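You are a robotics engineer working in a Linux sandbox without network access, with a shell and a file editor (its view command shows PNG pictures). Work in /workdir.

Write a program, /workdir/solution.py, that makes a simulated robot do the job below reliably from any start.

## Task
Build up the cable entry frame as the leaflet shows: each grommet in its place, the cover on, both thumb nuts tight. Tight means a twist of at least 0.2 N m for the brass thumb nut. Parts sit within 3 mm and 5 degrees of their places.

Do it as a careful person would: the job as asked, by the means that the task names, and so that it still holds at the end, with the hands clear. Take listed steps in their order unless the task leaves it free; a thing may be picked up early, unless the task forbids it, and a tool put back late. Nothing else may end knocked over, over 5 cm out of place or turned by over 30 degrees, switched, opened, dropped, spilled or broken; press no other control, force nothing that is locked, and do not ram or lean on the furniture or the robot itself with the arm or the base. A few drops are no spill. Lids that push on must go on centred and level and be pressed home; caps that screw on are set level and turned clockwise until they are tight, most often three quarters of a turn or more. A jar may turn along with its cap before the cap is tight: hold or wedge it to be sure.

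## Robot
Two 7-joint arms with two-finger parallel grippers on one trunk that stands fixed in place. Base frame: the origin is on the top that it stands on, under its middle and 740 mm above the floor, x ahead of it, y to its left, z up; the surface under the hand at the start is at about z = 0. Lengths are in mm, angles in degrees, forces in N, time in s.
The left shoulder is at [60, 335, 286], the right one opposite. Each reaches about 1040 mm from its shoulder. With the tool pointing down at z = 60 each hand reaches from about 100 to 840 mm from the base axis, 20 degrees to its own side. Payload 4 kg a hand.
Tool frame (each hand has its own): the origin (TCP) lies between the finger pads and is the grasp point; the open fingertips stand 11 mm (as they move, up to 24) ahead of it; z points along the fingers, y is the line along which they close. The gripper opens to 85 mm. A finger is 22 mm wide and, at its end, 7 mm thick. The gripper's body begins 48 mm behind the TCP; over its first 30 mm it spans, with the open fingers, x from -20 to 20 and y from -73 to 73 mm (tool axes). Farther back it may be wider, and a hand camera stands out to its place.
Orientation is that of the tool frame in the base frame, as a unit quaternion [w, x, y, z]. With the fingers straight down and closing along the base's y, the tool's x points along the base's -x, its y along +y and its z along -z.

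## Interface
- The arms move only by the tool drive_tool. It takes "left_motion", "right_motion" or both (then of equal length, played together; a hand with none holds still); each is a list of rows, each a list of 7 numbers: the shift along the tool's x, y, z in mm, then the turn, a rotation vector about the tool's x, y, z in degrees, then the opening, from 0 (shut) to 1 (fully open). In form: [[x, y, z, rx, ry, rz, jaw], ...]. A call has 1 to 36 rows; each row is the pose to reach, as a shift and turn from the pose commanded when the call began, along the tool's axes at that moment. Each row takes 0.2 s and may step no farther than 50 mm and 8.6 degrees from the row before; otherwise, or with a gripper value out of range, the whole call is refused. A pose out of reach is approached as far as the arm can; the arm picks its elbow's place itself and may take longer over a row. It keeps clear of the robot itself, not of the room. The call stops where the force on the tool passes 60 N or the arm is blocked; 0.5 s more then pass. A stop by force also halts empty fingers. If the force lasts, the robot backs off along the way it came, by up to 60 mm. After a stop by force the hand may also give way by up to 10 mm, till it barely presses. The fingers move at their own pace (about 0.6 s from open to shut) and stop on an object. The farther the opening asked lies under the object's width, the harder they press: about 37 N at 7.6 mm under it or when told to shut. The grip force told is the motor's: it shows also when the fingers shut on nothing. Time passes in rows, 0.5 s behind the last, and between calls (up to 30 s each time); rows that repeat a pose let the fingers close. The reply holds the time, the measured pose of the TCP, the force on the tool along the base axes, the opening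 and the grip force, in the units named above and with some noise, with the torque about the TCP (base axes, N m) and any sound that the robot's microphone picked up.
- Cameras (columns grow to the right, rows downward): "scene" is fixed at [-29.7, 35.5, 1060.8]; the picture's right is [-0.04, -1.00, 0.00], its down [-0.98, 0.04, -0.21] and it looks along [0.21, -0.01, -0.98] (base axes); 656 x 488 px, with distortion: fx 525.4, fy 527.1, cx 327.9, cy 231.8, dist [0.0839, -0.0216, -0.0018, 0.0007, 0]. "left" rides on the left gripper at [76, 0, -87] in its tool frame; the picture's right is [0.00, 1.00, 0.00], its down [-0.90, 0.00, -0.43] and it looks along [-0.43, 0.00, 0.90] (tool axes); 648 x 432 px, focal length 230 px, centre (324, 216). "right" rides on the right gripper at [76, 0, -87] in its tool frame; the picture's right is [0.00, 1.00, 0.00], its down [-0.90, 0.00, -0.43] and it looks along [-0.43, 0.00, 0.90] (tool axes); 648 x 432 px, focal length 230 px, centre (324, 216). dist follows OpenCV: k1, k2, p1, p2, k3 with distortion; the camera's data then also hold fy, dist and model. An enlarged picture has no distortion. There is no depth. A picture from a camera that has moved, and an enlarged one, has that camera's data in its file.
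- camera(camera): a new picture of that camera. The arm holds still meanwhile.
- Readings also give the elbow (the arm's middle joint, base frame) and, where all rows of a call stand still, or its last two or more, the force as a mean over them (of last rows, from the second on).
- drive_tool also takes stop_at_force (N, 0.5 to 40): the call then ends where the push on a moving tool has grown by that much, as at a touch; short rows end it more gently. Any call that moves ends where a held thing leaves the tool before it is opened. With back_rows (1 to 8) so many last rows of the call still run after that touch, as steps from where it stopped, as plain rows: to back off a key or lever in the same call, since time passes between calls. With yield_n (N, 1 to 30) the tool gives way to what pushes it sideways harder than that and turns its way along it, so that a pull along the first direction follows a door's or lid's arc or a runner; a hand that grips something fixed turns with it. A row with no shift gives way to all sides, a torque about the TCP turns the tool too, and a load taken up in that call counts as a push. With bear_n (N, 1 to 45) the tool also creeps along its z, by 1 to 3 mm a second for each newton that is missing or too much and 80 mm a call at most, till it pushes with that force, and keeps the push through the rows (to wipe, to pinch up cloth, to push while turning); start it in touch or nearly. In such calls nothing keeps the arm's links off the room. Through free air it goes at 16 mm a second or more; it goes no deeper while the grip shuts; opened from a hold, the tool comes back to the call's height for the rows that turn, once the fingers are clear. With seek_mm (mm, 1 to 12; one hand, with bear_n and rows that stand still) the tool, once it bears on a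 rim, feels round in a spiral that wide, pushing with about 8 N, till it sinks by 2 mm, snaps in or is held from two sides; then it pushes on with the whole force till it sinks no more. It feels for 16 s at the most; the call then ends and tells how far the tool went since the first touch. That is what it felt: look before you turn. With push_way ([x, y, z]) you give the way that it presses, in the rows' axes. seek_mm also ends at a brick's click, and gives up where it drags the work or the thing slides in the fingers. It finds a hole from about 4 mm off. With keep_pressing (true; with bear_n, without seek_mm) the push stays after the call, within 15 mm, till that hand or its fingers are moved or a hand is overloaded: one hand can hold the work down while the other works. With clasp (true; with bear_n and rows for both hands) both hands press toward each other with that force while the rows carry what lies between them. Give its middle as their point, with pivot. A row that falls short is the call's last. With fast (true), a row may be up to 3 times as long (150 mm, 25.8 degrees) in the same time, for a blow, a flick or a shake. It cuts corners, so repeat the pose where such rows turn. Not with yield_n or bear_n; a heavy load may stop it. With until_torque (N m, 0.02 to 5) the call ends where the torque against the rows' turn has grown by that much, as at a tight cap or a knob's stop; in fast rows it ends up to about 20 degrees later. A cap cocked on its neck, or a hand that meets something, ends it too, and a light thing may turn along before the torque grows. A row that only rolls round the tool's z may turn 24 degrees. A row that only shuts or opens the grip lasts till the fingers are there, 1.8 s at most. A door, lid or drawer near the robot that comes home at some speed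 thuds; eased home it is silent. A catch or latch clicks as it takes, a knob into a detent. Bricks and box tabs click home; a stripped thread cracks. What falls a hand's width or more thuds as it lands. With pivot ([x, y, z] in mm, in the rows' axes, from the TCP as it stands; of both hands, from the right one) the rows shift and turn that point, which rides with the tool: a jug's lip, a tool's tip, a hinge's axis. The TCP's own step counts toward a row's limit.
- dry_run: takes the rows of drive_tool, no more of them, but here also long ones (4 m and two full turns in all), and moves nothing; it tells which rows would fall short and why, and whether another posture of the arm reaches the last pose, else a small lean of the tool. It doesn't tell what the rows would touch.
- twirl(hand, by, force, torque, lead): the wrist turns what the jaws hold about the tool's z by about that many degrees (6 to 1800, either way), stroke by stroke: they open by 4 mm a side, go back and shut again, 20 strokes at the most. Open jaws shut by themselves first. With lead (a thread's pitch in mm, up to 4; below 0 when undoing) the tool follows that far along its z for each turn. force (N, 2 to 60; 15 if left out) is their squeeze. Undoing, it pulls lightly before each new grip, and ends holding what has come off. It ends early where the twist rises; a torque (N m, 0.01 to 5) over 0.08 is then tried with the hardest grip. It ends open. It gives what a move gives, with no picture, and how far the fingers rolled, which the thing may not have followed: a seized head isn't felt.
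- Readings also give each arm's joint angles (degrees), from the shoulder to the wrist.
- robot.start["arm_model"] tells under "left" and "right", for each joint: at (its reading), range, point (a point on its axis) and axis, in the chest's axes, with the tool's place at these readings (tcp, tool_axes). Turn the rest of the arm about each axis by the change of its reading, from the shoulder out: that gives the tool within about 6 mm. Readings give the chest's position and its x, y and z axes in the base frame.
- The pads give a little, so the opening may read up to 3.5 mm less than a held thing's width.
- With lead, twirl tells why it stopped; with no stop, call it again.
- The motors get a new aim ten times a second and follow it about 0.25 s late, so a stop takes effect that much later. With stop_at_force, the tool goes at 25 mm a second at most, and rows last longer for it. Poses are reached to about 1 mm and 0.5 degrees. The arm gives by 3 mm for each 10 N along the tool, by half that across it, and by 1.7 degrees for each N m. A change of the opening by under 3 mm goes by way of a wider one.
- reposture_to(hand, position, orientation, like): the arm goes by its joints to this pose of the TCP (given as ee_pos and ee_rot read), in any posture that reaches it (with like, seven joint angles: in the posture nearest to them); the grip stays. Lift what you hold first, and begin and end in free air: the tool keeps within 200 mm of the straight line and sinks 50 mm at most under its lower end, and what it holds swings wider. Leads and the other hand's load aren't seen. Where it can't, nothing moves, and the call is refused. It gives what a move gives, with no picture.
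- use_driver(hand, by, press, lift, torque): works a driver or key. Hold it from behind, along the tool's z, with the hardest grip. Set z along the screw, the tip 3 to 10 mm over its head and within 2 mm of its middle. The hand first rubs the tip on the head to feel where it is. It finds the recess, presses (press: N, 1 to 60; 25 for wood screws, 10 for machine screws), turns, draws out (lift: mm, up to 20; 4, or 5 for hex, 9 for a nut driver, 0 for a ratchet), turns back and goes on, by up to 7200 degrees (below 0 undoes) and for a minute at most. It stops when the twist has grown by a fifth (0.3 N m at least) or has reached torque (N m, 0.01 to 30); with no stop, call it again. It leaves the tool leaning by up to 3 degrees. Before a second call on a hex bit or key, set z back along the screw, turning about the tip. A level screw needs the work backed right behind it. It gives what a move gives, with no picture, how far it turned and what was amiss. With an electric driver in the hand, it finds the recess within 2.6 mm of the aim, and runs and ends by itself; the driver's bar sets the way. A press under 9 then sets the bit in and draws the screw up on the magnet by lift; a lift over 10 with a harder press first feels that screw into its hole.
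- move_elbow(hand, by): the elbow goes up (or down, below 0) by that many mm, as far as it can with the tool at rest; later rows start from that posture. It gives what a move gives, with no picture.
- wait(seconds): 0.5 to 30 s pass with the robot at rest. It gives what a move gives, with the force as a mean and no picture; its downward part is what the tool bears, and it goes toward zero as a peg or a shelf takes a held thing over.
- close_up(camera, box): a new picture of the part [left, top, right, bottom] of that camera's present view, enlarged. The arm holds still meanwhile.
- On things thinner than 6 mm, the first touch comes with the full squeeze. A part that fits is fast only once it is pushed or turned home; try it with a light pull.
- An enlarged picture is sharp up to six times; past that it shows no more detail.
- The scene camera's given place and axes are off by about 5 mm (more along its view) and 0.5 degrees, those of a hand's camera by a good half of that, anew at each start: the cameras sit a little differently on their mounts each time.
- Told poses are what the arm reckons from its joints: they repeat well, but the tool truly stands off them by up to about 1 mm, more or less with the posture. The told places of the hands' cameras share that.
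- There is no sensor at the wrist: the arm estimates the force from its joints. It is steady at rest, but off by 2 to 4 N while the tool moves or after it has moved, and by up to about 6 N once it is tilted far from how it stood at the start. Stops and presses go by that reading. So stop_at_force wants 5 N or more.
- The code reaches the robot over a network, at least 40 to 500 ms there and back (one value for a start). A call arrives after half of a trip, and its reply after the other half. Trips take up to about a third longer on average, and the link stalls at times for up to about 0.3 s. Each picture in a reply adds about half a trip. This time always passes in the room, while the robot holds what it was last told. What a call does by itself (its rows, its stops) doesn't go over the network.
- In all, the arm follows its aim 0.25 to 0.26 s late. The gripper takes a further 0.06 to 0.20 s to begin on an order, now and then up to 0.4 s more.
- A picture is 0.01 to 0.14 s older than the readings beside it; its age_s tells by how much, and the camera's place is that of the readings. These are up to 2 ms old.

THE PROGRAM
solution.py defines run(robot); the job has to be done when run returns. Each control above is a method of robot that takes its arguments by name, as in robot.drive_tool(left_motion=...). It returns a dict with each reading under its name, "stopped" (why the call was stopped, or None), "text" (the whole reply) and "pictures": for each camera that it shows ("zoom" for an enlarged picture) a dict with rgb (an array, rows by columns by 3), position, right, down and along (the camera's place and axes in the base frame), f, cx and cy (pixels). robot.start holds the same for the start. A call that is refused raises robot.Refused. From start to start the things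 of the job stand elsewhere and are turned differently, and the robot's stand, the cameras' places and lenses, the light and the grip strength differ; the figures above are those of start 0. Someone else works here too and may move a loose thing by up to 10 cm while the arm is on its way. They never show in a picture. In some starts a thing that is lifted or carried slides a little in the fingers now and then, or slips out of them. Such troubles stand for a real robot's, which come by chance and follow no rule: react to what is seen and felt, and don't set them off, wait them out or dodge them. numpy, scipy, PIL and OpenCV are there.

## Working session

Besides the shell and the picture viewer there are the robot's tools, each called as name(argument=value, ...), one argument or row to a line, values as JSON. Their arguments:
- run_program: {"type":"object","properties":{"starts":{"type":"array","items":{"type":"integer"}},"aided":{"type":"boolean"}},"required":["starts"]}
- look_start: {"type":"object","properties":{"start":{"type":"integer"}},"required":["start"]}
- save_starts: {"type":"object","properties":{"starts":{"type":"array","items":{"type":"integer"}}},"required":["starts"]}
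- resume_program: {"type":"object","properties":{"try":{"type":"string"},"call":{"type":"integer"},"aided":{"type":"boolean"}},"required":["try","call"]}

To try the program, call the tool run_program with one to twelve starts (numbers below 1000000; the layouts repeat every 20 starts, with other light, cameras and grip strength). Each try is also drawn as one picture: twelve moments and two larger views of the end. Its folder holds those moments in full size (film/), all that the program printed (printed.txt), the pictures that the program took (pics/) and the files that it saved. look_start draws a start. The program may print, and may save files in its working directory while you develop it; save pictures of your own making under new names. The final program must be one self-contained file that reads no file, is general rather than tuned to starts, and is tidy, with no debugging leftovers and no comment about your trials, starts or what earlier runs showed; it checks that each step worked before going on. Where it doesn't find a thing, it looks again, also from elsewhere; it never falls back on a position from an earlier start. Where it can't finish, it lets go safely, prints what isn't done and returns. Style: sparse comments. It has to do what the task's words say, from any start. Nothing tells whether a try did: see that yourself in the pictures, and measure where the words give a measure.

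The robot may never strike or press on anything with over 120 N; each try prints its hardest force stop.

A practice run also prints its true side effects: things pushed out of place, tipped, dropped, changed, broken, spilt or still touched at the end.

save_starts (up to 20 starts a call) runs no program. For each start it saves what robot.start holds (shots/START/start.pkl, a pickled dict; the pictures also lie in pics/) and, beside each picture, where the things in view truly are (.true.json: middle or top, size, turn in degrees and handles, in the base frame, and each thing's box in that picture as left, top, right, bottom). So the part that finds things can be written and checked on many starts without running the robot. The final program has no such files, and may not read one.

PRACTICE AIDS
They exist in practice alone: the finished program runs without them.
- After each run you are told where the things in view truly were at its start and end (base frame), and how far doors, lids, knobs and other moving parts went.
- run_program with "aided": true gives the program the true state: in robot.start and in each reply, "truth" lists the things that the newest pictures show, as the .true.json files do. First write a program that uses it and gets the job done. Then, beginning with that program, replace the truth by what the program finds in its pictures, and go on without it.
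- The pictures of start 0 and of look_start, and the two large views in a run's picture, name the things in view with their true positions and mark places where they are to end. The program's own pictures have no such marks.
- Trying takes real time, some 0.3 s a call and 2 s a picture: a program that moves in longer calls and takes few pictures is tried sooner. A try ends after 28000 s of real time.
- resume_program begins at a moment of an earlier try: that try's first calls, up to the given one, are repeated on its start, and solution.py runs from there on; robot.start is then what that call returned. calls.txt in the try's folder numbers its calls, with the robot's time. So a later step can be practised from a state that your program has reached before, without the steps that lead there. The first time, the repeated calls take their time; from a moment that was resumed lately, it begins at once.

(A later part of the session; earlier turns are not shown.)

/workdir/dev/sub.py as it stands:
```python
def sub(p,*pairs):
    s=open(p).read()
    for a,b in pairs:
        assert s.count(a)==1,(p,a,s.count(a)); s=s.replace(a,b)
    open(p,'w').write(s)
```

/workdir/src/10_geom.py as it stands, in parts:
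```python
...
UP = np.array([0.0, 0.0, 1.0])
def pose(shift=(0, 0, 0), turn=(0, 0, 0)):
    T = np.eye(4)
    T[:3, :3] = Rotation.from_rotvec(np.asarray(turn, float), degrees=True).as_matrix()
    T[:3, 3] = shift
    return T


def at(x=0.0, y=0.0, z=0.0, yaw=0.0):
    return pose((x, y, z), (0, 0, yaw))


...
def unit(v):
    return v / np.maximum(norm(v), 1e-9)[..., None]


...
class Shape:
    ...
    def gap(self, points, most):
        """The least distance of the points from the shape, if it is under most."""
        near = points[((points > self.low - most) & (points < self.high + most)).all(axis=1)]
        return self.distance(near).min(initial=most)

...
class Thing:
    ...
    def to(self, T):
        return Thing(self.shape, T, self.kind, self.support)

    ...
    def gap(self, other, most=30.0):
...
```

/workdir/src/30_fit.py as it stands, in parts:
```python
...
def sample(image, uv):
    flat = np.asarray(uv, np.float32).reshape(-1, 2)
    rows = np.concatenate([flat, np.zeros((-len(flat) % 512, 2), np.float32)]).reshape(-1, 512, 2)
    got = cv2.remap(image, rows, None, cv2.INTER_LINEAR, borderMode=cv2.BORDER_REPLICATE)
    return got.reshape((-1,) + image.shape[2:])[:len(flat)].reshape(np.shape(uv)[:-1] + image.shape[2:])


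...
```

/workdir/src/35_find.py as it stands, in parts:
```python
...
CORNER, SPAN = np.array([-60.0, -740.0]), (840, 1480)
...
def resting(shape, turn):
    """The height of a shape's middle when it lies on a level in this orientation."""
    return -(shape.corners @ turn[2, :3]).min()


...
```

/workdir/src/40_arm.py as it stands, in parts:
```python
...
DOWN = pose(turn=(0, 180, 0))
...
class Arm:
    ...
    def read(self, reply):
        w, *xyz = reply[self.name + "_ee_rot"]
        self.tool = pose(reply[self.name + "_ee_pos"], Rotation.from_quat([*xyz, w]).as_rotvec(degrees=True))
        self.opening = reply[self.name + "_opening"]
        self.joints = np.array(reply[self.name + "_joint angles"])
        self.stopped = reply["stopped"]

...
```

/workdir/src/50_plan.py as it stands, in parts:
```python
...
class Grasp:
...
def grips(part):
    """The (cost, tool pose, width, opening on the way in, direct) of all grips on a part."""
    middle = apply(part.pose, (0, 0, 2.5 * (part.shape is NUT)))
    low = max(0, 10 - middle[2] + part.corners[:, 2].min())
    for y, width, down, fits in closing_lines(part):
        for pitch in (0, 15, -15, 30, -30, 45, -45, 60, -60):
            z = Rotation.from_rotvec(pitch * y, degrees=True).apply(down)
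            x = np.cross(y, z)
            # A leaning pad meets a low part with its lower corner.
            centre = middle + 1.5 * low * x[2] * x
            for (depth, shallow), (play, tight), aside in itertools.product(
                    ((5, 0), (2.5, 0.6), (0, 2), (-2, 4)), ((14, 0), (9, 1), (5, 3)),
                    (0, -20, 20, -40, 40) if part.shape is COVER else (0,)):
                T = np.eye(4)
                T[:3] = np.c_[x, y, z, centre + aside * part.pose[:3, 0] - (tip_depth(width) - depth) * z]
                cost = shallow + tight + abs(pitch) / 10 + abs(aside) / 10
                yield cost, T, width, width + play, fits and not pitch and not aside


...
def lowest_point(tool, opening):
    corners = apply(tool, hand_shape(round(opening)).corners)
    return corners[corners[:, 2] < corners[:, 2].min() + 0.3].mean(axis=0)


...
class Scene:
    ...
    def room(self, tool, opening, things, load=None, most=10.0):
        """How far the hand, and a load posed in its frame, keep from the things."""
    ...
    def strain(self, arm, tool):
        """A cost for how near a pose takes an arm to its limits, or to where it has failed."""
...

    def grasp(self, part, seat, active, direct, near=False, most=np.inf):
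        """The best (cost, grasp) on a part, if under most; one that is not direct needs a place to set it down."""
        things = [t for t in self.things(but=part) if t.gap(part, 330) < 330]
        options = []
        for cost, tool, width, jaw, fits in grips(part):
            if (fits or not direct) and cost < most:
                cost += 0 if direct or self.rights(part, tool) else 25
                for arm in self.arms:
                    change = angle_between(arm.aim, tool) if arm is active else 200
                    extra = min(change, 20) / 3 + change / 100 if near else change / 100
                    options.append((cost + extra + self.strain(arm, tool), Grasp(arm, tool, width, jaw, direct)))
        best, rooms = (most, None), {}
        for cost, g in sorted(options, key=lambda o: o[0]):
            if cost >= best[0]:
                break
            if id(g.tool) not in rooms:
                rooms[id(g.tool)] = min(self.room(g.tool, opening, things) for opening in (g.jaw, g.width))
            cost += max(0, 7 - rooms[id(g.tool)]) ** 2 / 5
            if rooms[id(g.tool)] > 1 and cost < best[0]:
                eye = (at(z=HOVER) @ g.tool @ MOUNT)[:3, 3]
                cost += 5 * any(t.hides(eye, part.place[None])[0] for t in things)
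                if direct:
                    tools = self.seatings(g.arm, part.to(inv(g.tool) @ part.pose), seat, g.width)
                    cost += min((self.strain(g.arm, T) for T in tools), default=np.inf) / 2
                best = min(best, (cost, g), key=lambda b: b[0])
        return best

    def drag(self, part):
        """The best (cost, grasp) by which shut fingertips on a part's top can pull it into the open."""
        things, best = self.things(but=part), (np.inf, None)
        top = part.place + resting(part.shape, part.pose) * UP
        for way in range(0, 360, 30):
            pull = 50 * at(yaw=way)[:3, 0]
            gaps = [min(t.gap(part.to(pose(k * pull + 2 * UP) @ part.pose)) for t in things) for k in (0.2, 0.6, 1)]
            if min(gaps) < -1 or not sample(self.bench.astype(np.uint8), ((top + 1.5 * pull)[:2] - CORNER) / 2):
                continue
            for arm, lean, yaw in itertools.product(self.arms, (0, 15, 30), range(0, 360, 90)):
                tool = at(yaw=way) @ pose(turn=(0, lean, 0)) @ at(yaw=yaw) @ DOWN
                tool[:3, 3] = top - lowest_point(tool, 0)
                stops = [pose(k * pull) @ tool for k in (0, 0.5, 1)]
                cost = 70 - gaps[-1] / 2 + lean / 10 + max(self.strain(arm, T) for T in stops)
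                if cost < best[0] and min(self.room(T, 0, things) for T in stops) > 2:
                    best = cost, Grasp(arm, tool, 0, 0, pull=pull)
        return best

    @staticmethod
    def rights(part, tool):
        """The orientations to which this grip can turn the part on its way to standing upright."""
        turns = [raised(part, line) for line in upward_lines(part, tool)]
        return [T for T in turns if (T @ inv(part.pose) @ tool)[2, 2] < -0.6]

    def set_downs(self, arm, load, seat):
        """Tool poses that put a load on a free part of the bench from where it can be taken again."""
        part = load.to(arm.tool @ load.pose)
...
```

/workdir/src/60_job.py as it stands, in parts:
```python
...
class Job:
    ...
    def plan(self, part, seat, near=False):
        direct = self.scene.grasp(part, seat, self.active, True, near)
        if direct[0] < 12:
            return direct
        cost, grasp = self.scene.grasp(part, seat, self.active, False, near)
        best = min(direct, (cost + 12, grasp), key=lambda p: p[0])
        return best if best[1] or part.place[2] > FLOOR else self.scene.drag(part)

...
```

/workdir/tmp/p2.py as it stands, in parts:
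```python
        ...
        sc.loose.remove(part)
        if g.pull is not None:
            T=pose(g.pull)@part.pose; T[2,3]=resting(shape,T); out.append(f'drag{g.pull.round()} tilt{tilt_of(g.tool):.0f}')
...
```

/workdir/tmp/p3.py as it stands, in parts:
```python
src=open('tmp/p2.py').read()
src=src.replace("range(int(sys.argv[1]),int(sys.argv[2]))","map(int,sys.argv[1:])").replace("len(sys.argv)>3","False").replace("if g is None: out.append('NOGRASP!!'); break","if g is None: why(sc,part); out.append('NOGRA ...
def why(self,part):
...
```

```bash
cd /workdir && python - <<'E'
exec(open('dev/sub.py').read())
s=open('src/50_plan.py').read()
a=s.index('    def drag(self'); b=s.index('    @staticmethod')
s=s[:a]+'''    def drag(self, part, seat):
        """The best (cost, grasp) by which shut fingertips on a part's top can pull it to where it can be taken."""
        things, best = self.things(but=part), (np.inf, None)
        top = part.place + resting(part.shape, part.pose) * UP
        bench = ndimage.binary_fill_holes(self.bench).astype(np.uint8)
        for length, way in itertools.product((30, 55, 90), range(0, 360, 30)):
            pull = length * at(yaw=way)[:3, 0]
            stops = [pose(share * pull) for share in np.linspace(0, 1, 5)]
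            moved = [part.to(at(z=2) @ stop @ part.pose) for stop in stops[1:]]
            if min(t.gap(m) for t in things for m in moved) < -1.5:
                continue
            found = (best[0], None)
            for arm, (lean, out), yaw in itertools.product(self.arms, ((0, 0), (0, 5), (0, 10), (15, 4), (30, 4)),
                                                           range(0, 360, 90)):
                tool = at(yaw=way) @ pose(turn=(0, lean, 0)) @ at(yaw=yaw) @ DOWN
                tool[:3, 3] = top + out * unit(pull) - lowest_point(tool, 0)
                cost = 60 + (length + lean + out) / 10 + max(self.strain(arm, stop @ tool) for stop in stops)
                if cost < found[0] and all(self.room(stop @ tool, 0, things) > 1.5 for stop in stops):
                    found = cost, Grasp(arm, tool, 0, 0, pull=pull)
            if found[1] and sample(bench, ((top + pull + 20 * unit(pull))[:2] - CORNER) / 2):
                best = found if self.grasp(moved[-1], seat, None, False, things=things, most=33)[1] else best
        return best

'''+s[b:]
open('src/50_plan.py','w').write(s)
sub('src/50_plan.py',('near=False, most=np.inf):','near=False, most=np.inf, things=None):'),
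('things = [t for t in self.things(but=part) if t.gap(part, 330) < 330]','things = [t for t in things or self.things(but=part) if t.gap(part, 330) < 330]'),
('(0, -20, 20, -40, 40) if','(0, -20, 20, -40, 40, -60, 60) if'))
sub('src/60_job.py',('self.scene.drag(part)','self.scene.drag(part, seat)'))
E
export OMP_NUM_THREADS=1 OPENBLAS_NUM_THREADS=1; sed -i 's/g.pull is not None:/g.pull is not None:/' tmp/p2.py; sed -i "s/if g is None: why(sc,part); /if g is None: /" tmp/p3.py; python tmp/p3.py 8 13 20 22 29 50 53 56 > tmp/o0 &  python tmp/p3.py 70 80 86 89 96 146 162 181 190 >tmp/o1; wait; cat tmp/o0 tmp/o1| sed 's/  */ /g' | cut -c1-200
```

```text
8 nut rel[-23. -58. 20.] up[0. 1. 0.]; drag[-30. 0. 0.] tilt0; w25 c40 t15>15 drop-0; w25 c22 t45>45 drop2; ok 1 | 3s
13 cover rel[ 29. -22. 17.] up[0. 1. 0.]; NOGRASP!! | 4s
20 cover rel[-33. 49. 14.] up[0. 0. 1.]; w20 c59 t60>60 drop0; ok 2 | 2s
22 cover rel[-35. 49. 10.] up[0. 1. 0.]; drag[-55. 0. 0.] tilt0; w13 c13 t0>48 drop8; ok 1 | 3s
29 cover rel[26. 28. 17.] up[0. 1. 0.]; drag[30. 0. 0.] tilt0; w13 c24 t15>49 drop8; ok 2 | 5s
50 cover rel[-23. -12. 17.] up[0. 1. 0.]; drag[-55. 0. 0.] tilt0; w13 c13 t0>48 drop8; ok 4 | 4s
53 cover rel[ 28. -30. 14.] up[0. 0. 1.]; NOGRASP!! | 2s
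56 grey rel[-25. 26. 18.] up[0. 0. 1.]; drag[-30. 0. 0.] tilt0; w25 c13 t0>0 drop0; ok 1 | 1s
70 nut rel[-25. 74. 20.] up[0. 1. 0.]; drag[-30. 0. 0.] tilt0; w25 c41 t0>0 drop-0; w25 c24 t60>30 drop0; ok 2 | 2s
80 cover rel[-25. 33. 17.] up[0. 1. 0.]; drag[-30. 0. 0.] tilt0; w13 c26 t15>49 drop8; ok 0 | 5s
86 cover rel[-32. -54. 17.] up[0. 1. 0.]; w13 c24 t0>48 drop8; ok 1 | 1s
89 cover rel[ 26. -17. 17.] up[0. 1. 0.]; drag[55. 0. 0.] tilt0; w13 c13 t0>48 drop8; ok 3 | 9s
96 cover rel[24. -4. 14.] up[0. 0. 1.]; drag[30. 0. 0.] tilt0; w20 c37 t45>45 drop0; ok 2 | 4s
146 cover rel[ 29. -35. 14.] up[0. 0. 1.]; drag[ -0. -30. 0.] tilt0; w20 c41 t30>30 drop0; ok 0 | 7s
162 nut rel[-23. -69. 20.] up[0. 1. 0.]; drag[-30. 0. 0.] tilt0; w25 c25 t45>45 drop0; ok 1 | 1s
181 nut rel[ 24. -10. 20.] up[0. 1. 0.]; drag[30. 0. 0.] tilt0; w25 c46 t15>15 drop0; w25 c17 t45>45 drop2; ok 1 | 1s
190 green rel[-90. 269. 12.] up[0. 0. 1.]; NOGRASP!! | 0s
```

```bash
cd /workdir && grep -h UNWIND runs/017_*/log.txt | sed 's/\.[0-9]//g; s/  */ /g' | cut -d' ' -f4- | cut -c1-110 | sort | head -40
```

```text
UNWIND left [ -92 43 -119 106. 36 97. 59] -> [20 1. 11 92 0. 86 81] True [[380. 280. 379] h89 [-0 -0]]
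UNWIND left [ 47 60 -38. 73 41 26 -3] -> [-102 -10 -95 90 -10 88 97] True [[379 280. 380] h89 [-0 -0. ]]
UNWIND left [ 94 37 61 86 -32 76 -62] -> [20 0 12 92 -0 86 81] True [[380 279 379] h90 [-0 0]]
UNWIND right [ -84 -13 -125 109 -12 62 143] -> [-58 23 -96 90 23 92 52] True [[ 379 -279 379] h-90 [0 0]]
UNWIND right [ -93 -37 -141 96 -27 55 51] -> [ 8 1 -0 91 0 86 81. ] True [[ 380 -279 379] h-90 [-0 -0]]
UNWIND right [ -97 37 -116 106 33 92 66] -> [ 5 1 -3 91 0 86 81] True [[ 379 -280 380] h-89 [ 0 -0]]
UNWIND right [ 102 70 88 100 109. -84 -175] -> [ 98. 68. 117 84 111 -117 -175] False [[301 76 269. ] h-172 [0.
UNWIND right [ 102 74 93 100 105 -90 -173] -> [ 98 66 117 83 112 -117 -175] False [[300 75 278] h-172 [0 0]]
UNWIND right [ 11 21 -34 124 19 39 30] -> [30 0 22 92 -0 86 82] True [[ 379 -280 380] h-90 [0 0]]
UNWIND right [ 13 47 40 142 121 -67 22] -> [55 0 48. 92 -0 87 82] True [[ 379 -280 380] h-89 [-0 0]]
UNWIND right [ 37 9 -19. 110 3 61 122] -> [-58 23 -95 90. 23 92 53] True [[ 380 -280. 380] h-89 [-0 0. ]]
UNWIND right [ 98 64 117 82 114 -117 -175] -> [27 0 19 92 -0 86 81] True [[ 380 -280 380] h-90 [0 0]]
UNWIND right [ 98 66 117 83 112 -117 -175] -> [ 98 66. 118. 83 113 -117 -175] False [[300 73 285] h-172 [-0 0]
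UNWIND right [ 98 66. 118. 83 113 -117 -175] -> [ 98 64 117 82 114 -117 -175] False [[300 71 296] h-171 [-0 0]
UNWIND right [-43 -5 -14 107 -1 78. 119] -> [28. 0 19 92 -0 86 81] True [[ 379 -279 380] h-89 [ 0 -0. ]]
left [ 73 35 62 112 -37 56 117. ] -> [29 0 21 92 -0 86 82] True [[380 280 379] h90 [0. 0]]
left [ 92 0 108 102 -0 78. 106. ] -> [51 0 43 92 -0 87 82] True [[380 279 380] h90 [0 0]]
right [ -3 41 -94 109 42 78 76] -> [-58 23 -96 90 23 92 52] True [[ 379 -280 380] h-90 [-0 0]]
right [ -3 41 -95 109 42 79 76] -> [-59 23 -97 90 23 92 52] True [[ 379 -280 379] h-90 [0 0]]
right [ -3 41. -94 109 42. 78 77] -> [-59. 23 -96 90 23 92 53] True [[ 380. -280 380] h-89 [0 0]]
right [ -83 -14. -123 109 -13 63 145] -> [-58 23. -96. 90 23. 92. 53] True [[ 379 -279 379] h-89 [ 0 -0]]
right [ -84 -13 -125. 109 -12 63. 143] -> [-59 23 -96 90 23. 92. 53] True [[ 380 -280 379] h-89 [0. 0]]
right [ -88 -30 -132 86 -22 72 138] -> [14 1 5 91 0 86 81] True [[ 380. -279 380] h-90 [ 0. -0]]
right [ -95 47 -116. 100 42 101 70. ] -> [15 1 7 92. -0 86 81] True [[ 380 -280. 379] h-90 [-0. 0]]
right [ -96 -10 -141 109 -7 62 139] -> [-59 23. -96. 90 22 91 53] True [[ 380. -280 379] h-90 [0 0. ]]
right [ -97 -10 -141 110 -7 61 138] -> [-58 23 -96. 90 23 92 52] True [[ 379 -279 379] h-89 [-0 -0]]
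right [ 2. 54 -88 108 56 78 79] -> [48 0 40 92 0. 86 82. ] True [[ 379 -280 379] h-90 [ 0. -0]]
right [-79 10 -76 99 10 78 91] -> [10 1 2. 91 0. 87. 81] True [[ 380 -280 380] h-89 [-0. -0]]
```

```bash
cd /workdir && ls && cat build.sh && wc -l src/* && cat dev/log.py dev/drop.py
```

```text
bak
build.sh
dev
pics
runs
shots
solution.py
src
start0
tmp
#!/bin/sh
cd /workdir; cat src/*.py "$@" > solution.py; python -m pyflakes solution.py 2>/dev/null; python -c "import ast;ast.parse(open('solution.py').read())"
   15 src/00_head.py
  175 src/10_geom.py
  100 src/20_parts.py
  193 src/30_fit.py
  281 src/35_find.py
  170 src/40_arm.py
  238 src/50_plan.py
  463 src/60_job.py
 1635 total

import pickle as _pk, time as _time, traceback as _tb
np.set_printoptions(precision=1, suppress=True, linewidth=250)
_LOG = open('log.txt', 'w'); _META = []; _J = {}
def _log(*a):
    print('%6.1f %5.0f' % (_J.get('t', 0), _time.process_time()), *a, file=_LOG, flush=True)
def _d(x):
    if isinstance(x, Thing): return f'<{x.kind} {x.place} yaw{yaw_of(x.pose):.1f} z{np.round(x.pose[2, :3], 2).tolist()} s{x.support:.2f}>'
    if isinstance(x, Grasp): return f'<grasp {x.arm.name} {_d(x.tool)} w{x.width:.0f} j{x.jaw:.0f} direct={x.direct}>'
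    if isinstance(x, Arm): return x.name
    if isinstance(x, View): return f'view{x.number}'
    if isinstance(x, np.ndarray) and x.shape == (4, 4): return f'[{x[:3, 3]} h{heading(x):.1f} {lean_of(x)[:2]}]'
    if isinstance(x, (tuple, list)): return '(' + ', '.join(map(_d, x)) + ')'
    if isinstance(x, float): return '%.2f' % x
    return str(x)[:80]
def _wrap(owner, name, before=False, after=None):
    f = getattr(owner, name) if owner else globals()[name]
    def g(*a, **k):
        if before: _log('>', name, _d(list(a[1:] if owner else a)))
        r = f(*a, **k)
        if after: _log('  =', name, after(r, *a))
        return r
    setattr(owner, name, g) if owner else globals().__setitem__(name, g)
def _read(self, reply, f=Arm.read):
    f(self, reply); self.reply = reply; _J['t'] = reply['time_s']
Arm.read = _read
def _look(self, *a, f=Arm.look, **k):
    v = f(self, *a, **k); v.number = len(_META)
    job = _J['job']
    _META.append(dict(png=cv2.imencode('.png', v.rgb)[1], f=v.f, cx=v.centre[0] + .5, cy=v.centre[1] + .5, tool=v.tool, mount=v.mount, opening=v.opening, arm=self.name,
                      load=None if job.load is None else (job.load.kind, job.load.pose), frame=job.scene.frame and job.scene.frame.pose, fitted=[(s.kind, s.pose) for s in job.scene.fitted]))
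    _pk.dump(_META[-1], open(f'v{v.number:03d}.pk', 'wb')); _META[-1] = None
    _log('  look', v.number, self.name, 'f%.0f' % v.f)
    return v
Arm.look = _look
_wrap(Arm, 'follow', after=lambda r, a, poses: f"{a.name} {len(poses)} {_d(a.tool)} err{a.tool[:3, 3] - poses[-1][:3, 3]} F{a.reply[a.name + '_force']} Tz{a.reply[a.name + '_torque'][2]} o{a.opening} g{a.reply[a.name + '_grasp_force']} q{np.round(a.joints).astype(int).tolist()} {'' if r else 'FAILED'} {(a.stopped or '')[:90]} {a.reply.get('sound', '')}")
def _reaches(self, goals, f=Arm.reaches):
    dry = self.robot.dry_run; texts = []
    class R:
        Refused = self.robot.Refused
        def dry_run(_, **k):
            try: r = dry(**k)
            except Exception as e: texts.append('REFUSED ' + str(e)); raise
            texts.append(r['text']); return r
    robot, self.robot = self.robot, R()
    try: r = f(self, goals)
    finally: self.robot = robot
    if not r: _log('  UNREACHED', self.name, _d(goals), texts)
    return r
Arm.reaches = _reaches
for _n in ('take', 'insert', 'put_down', 'tighten', 'survey', 'park', 'release', 'clear_hand', 'search_frame', 'reach_for_nut'): _wrap(Job, _n, True)
_wrap(Job, 'survey', after=lambda r, j: '\n      '.join(map(_d, [j.scene.frame, *j.scene.furniture, *j.scene.loose])))
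_wrap(Job, 'choose', after=lambda r, *a: _d(r))
_wrap(Job, 'plan', after=lambda r, *a: _d(r))
_wrap(Job, 'insert', after=lambda r, *a: r)
_wrap(Job, 'start_thread', after=lambda r, *a: r)
_wrap(Job, 'tighten', after=lambda r, *a: r)
_wrap(None, 'over_seat', after=lambda r, v, s, *a: '%.2f h %.2f %s' % (r[0], r[1].place[2] - s.place[2], _d(s)))
_wrap(None, 'find_strays', after=lambda r, *a: _d(r) + str(dict(a[3])))
def _unwind(self, f=Arm.unwind):
    q = self.joints; r = f(self)
    if q is not self.joints: _log('  UNWIND', self.name, q, '->', self.joints, r, _d(self.tool))
    return r
Arm.unwind = _unwind
_wrap(Job, 'look_again', after=lambda r, j, a, p: _d(p))
_wrap(Job, 'measure_load', after=lambda r, j, v: f'{j.load.place} lean {np.round(j.load.pose[:2, 2] * 57.3, 1)}')
_wrap(Job, 'measure_frame', after=lambda r, j, *a: _d(j.scene.frame))
_wrap(None, 'in_hand', after=lambda r, *a: '%.2f' % r[0])
_wrap(None, 'find_mount', after=lambda r, *a: '%.2f' % r[0])
_wrap(None, 'shows_mark', after=lambda r, *a: r)
def _refine(views, shape, *a, f=refine, **k):
    r = f(views, shape, *a, **k)
    if shape is FRAME and r[0] > 0.3: _log('    frame fit %.2f' % r[0], _d(r[1]))
    return r
refine = _refine
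def _recognise(view, *a, f=recognise, **k):
    r = f(view, *a, **k)
    if view.tool[2, 3] < 235 or r[0] > 0.5 and view.tool[2, 3] < 250: _log('    recognise', _d(r))
    return r
recognise = _recognise
def _init(self, robot, f=Job.__init__):
    f(self, robot); _J['job'] = self
Job.__init__ = _init
_print = print
def print(*a, **k):
    _print(*a, **k)
    if 'file' not in k: _log('PRINT', *a)
_run = run
def run(robot):
    _run(robot)
    job = _J['job']
    if DEV_FINAL and job.steps:
        next(job.frame_views(200)); job.park(job.active)
    _print('t %.0f cpu %.0f looks %d mem %d' % (_J['t'], _time.process_time(), len(_META), __import__('resource').getrusage(0).ru_maxrss // 1024))
DEV_FINAL = True

import random as _rnd
_PLAN = {}
def _drop(job, why):
    arm = job.active; jaw = arm.jaw
    _log('INJECT', why, _d(job.load.to(arm.tool @ job.load.pose))); _print('INJECT %.0f' % _J['t'], why, job.load.kind)
    arm.go(jaw=job.width + 14); arm.go(jaw=jaw)
    raise Trouble('injected slip')
def _insert(self, seat, f=Job.insert):
    k = len(self.scene.fitted)
    if not _PLAN:
        r = _rnd.Random(str(self.robot.start['left_ee_pos']))
        for n in r.sample(range(10), 2): _PLAN[n] = r.choice(['over', 'rib', 'wrong', 'side', 'transit', 'transit'])
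        _PLAN[10] = r.choice([None, 'over', 'low', 'side', 'transit'])
        _PLAN[r.choice([11, 12])] = r.choice(['over', 'low', 'wrong', 'side', 'transit'])
        _PLAN['r'] = r
    how, r = _PLAN.pop(k, None), _PLAN['r']
    if how:
        arm, scene, shape = self.active, self.scene, seat.shape
        entry = (POST_TOP if shape is GROMMET else STUD_TOP) + shape.high[2] - seat.place[2]
        tools = scene.seatings(arm, self.load, seat, self.width)
        s = -1 if seat.place[0] > 0 else 1
        d = {'over': (0, 0, 25), 'low': (0, 0, 3), 'rib': (13 * s, 0, 25), 'wrong': (26 * s, 0, 10), 'side': (0, r.choice([-30, 30]) if shape is COVER else r.choice([-14, 14]), 25),
             'transit': (r.uniform(-60, 60), r.choice([-1, 1]) * r.uniform(40, 90), 25)}[how]
        for T in tools:
            if self.travel(arm, pose(scene.frame.pose[:3, :3] @ d + entry * UP) @ T): _drop(self, how)
    return f(self, seat)
Job.insert = _insert
```

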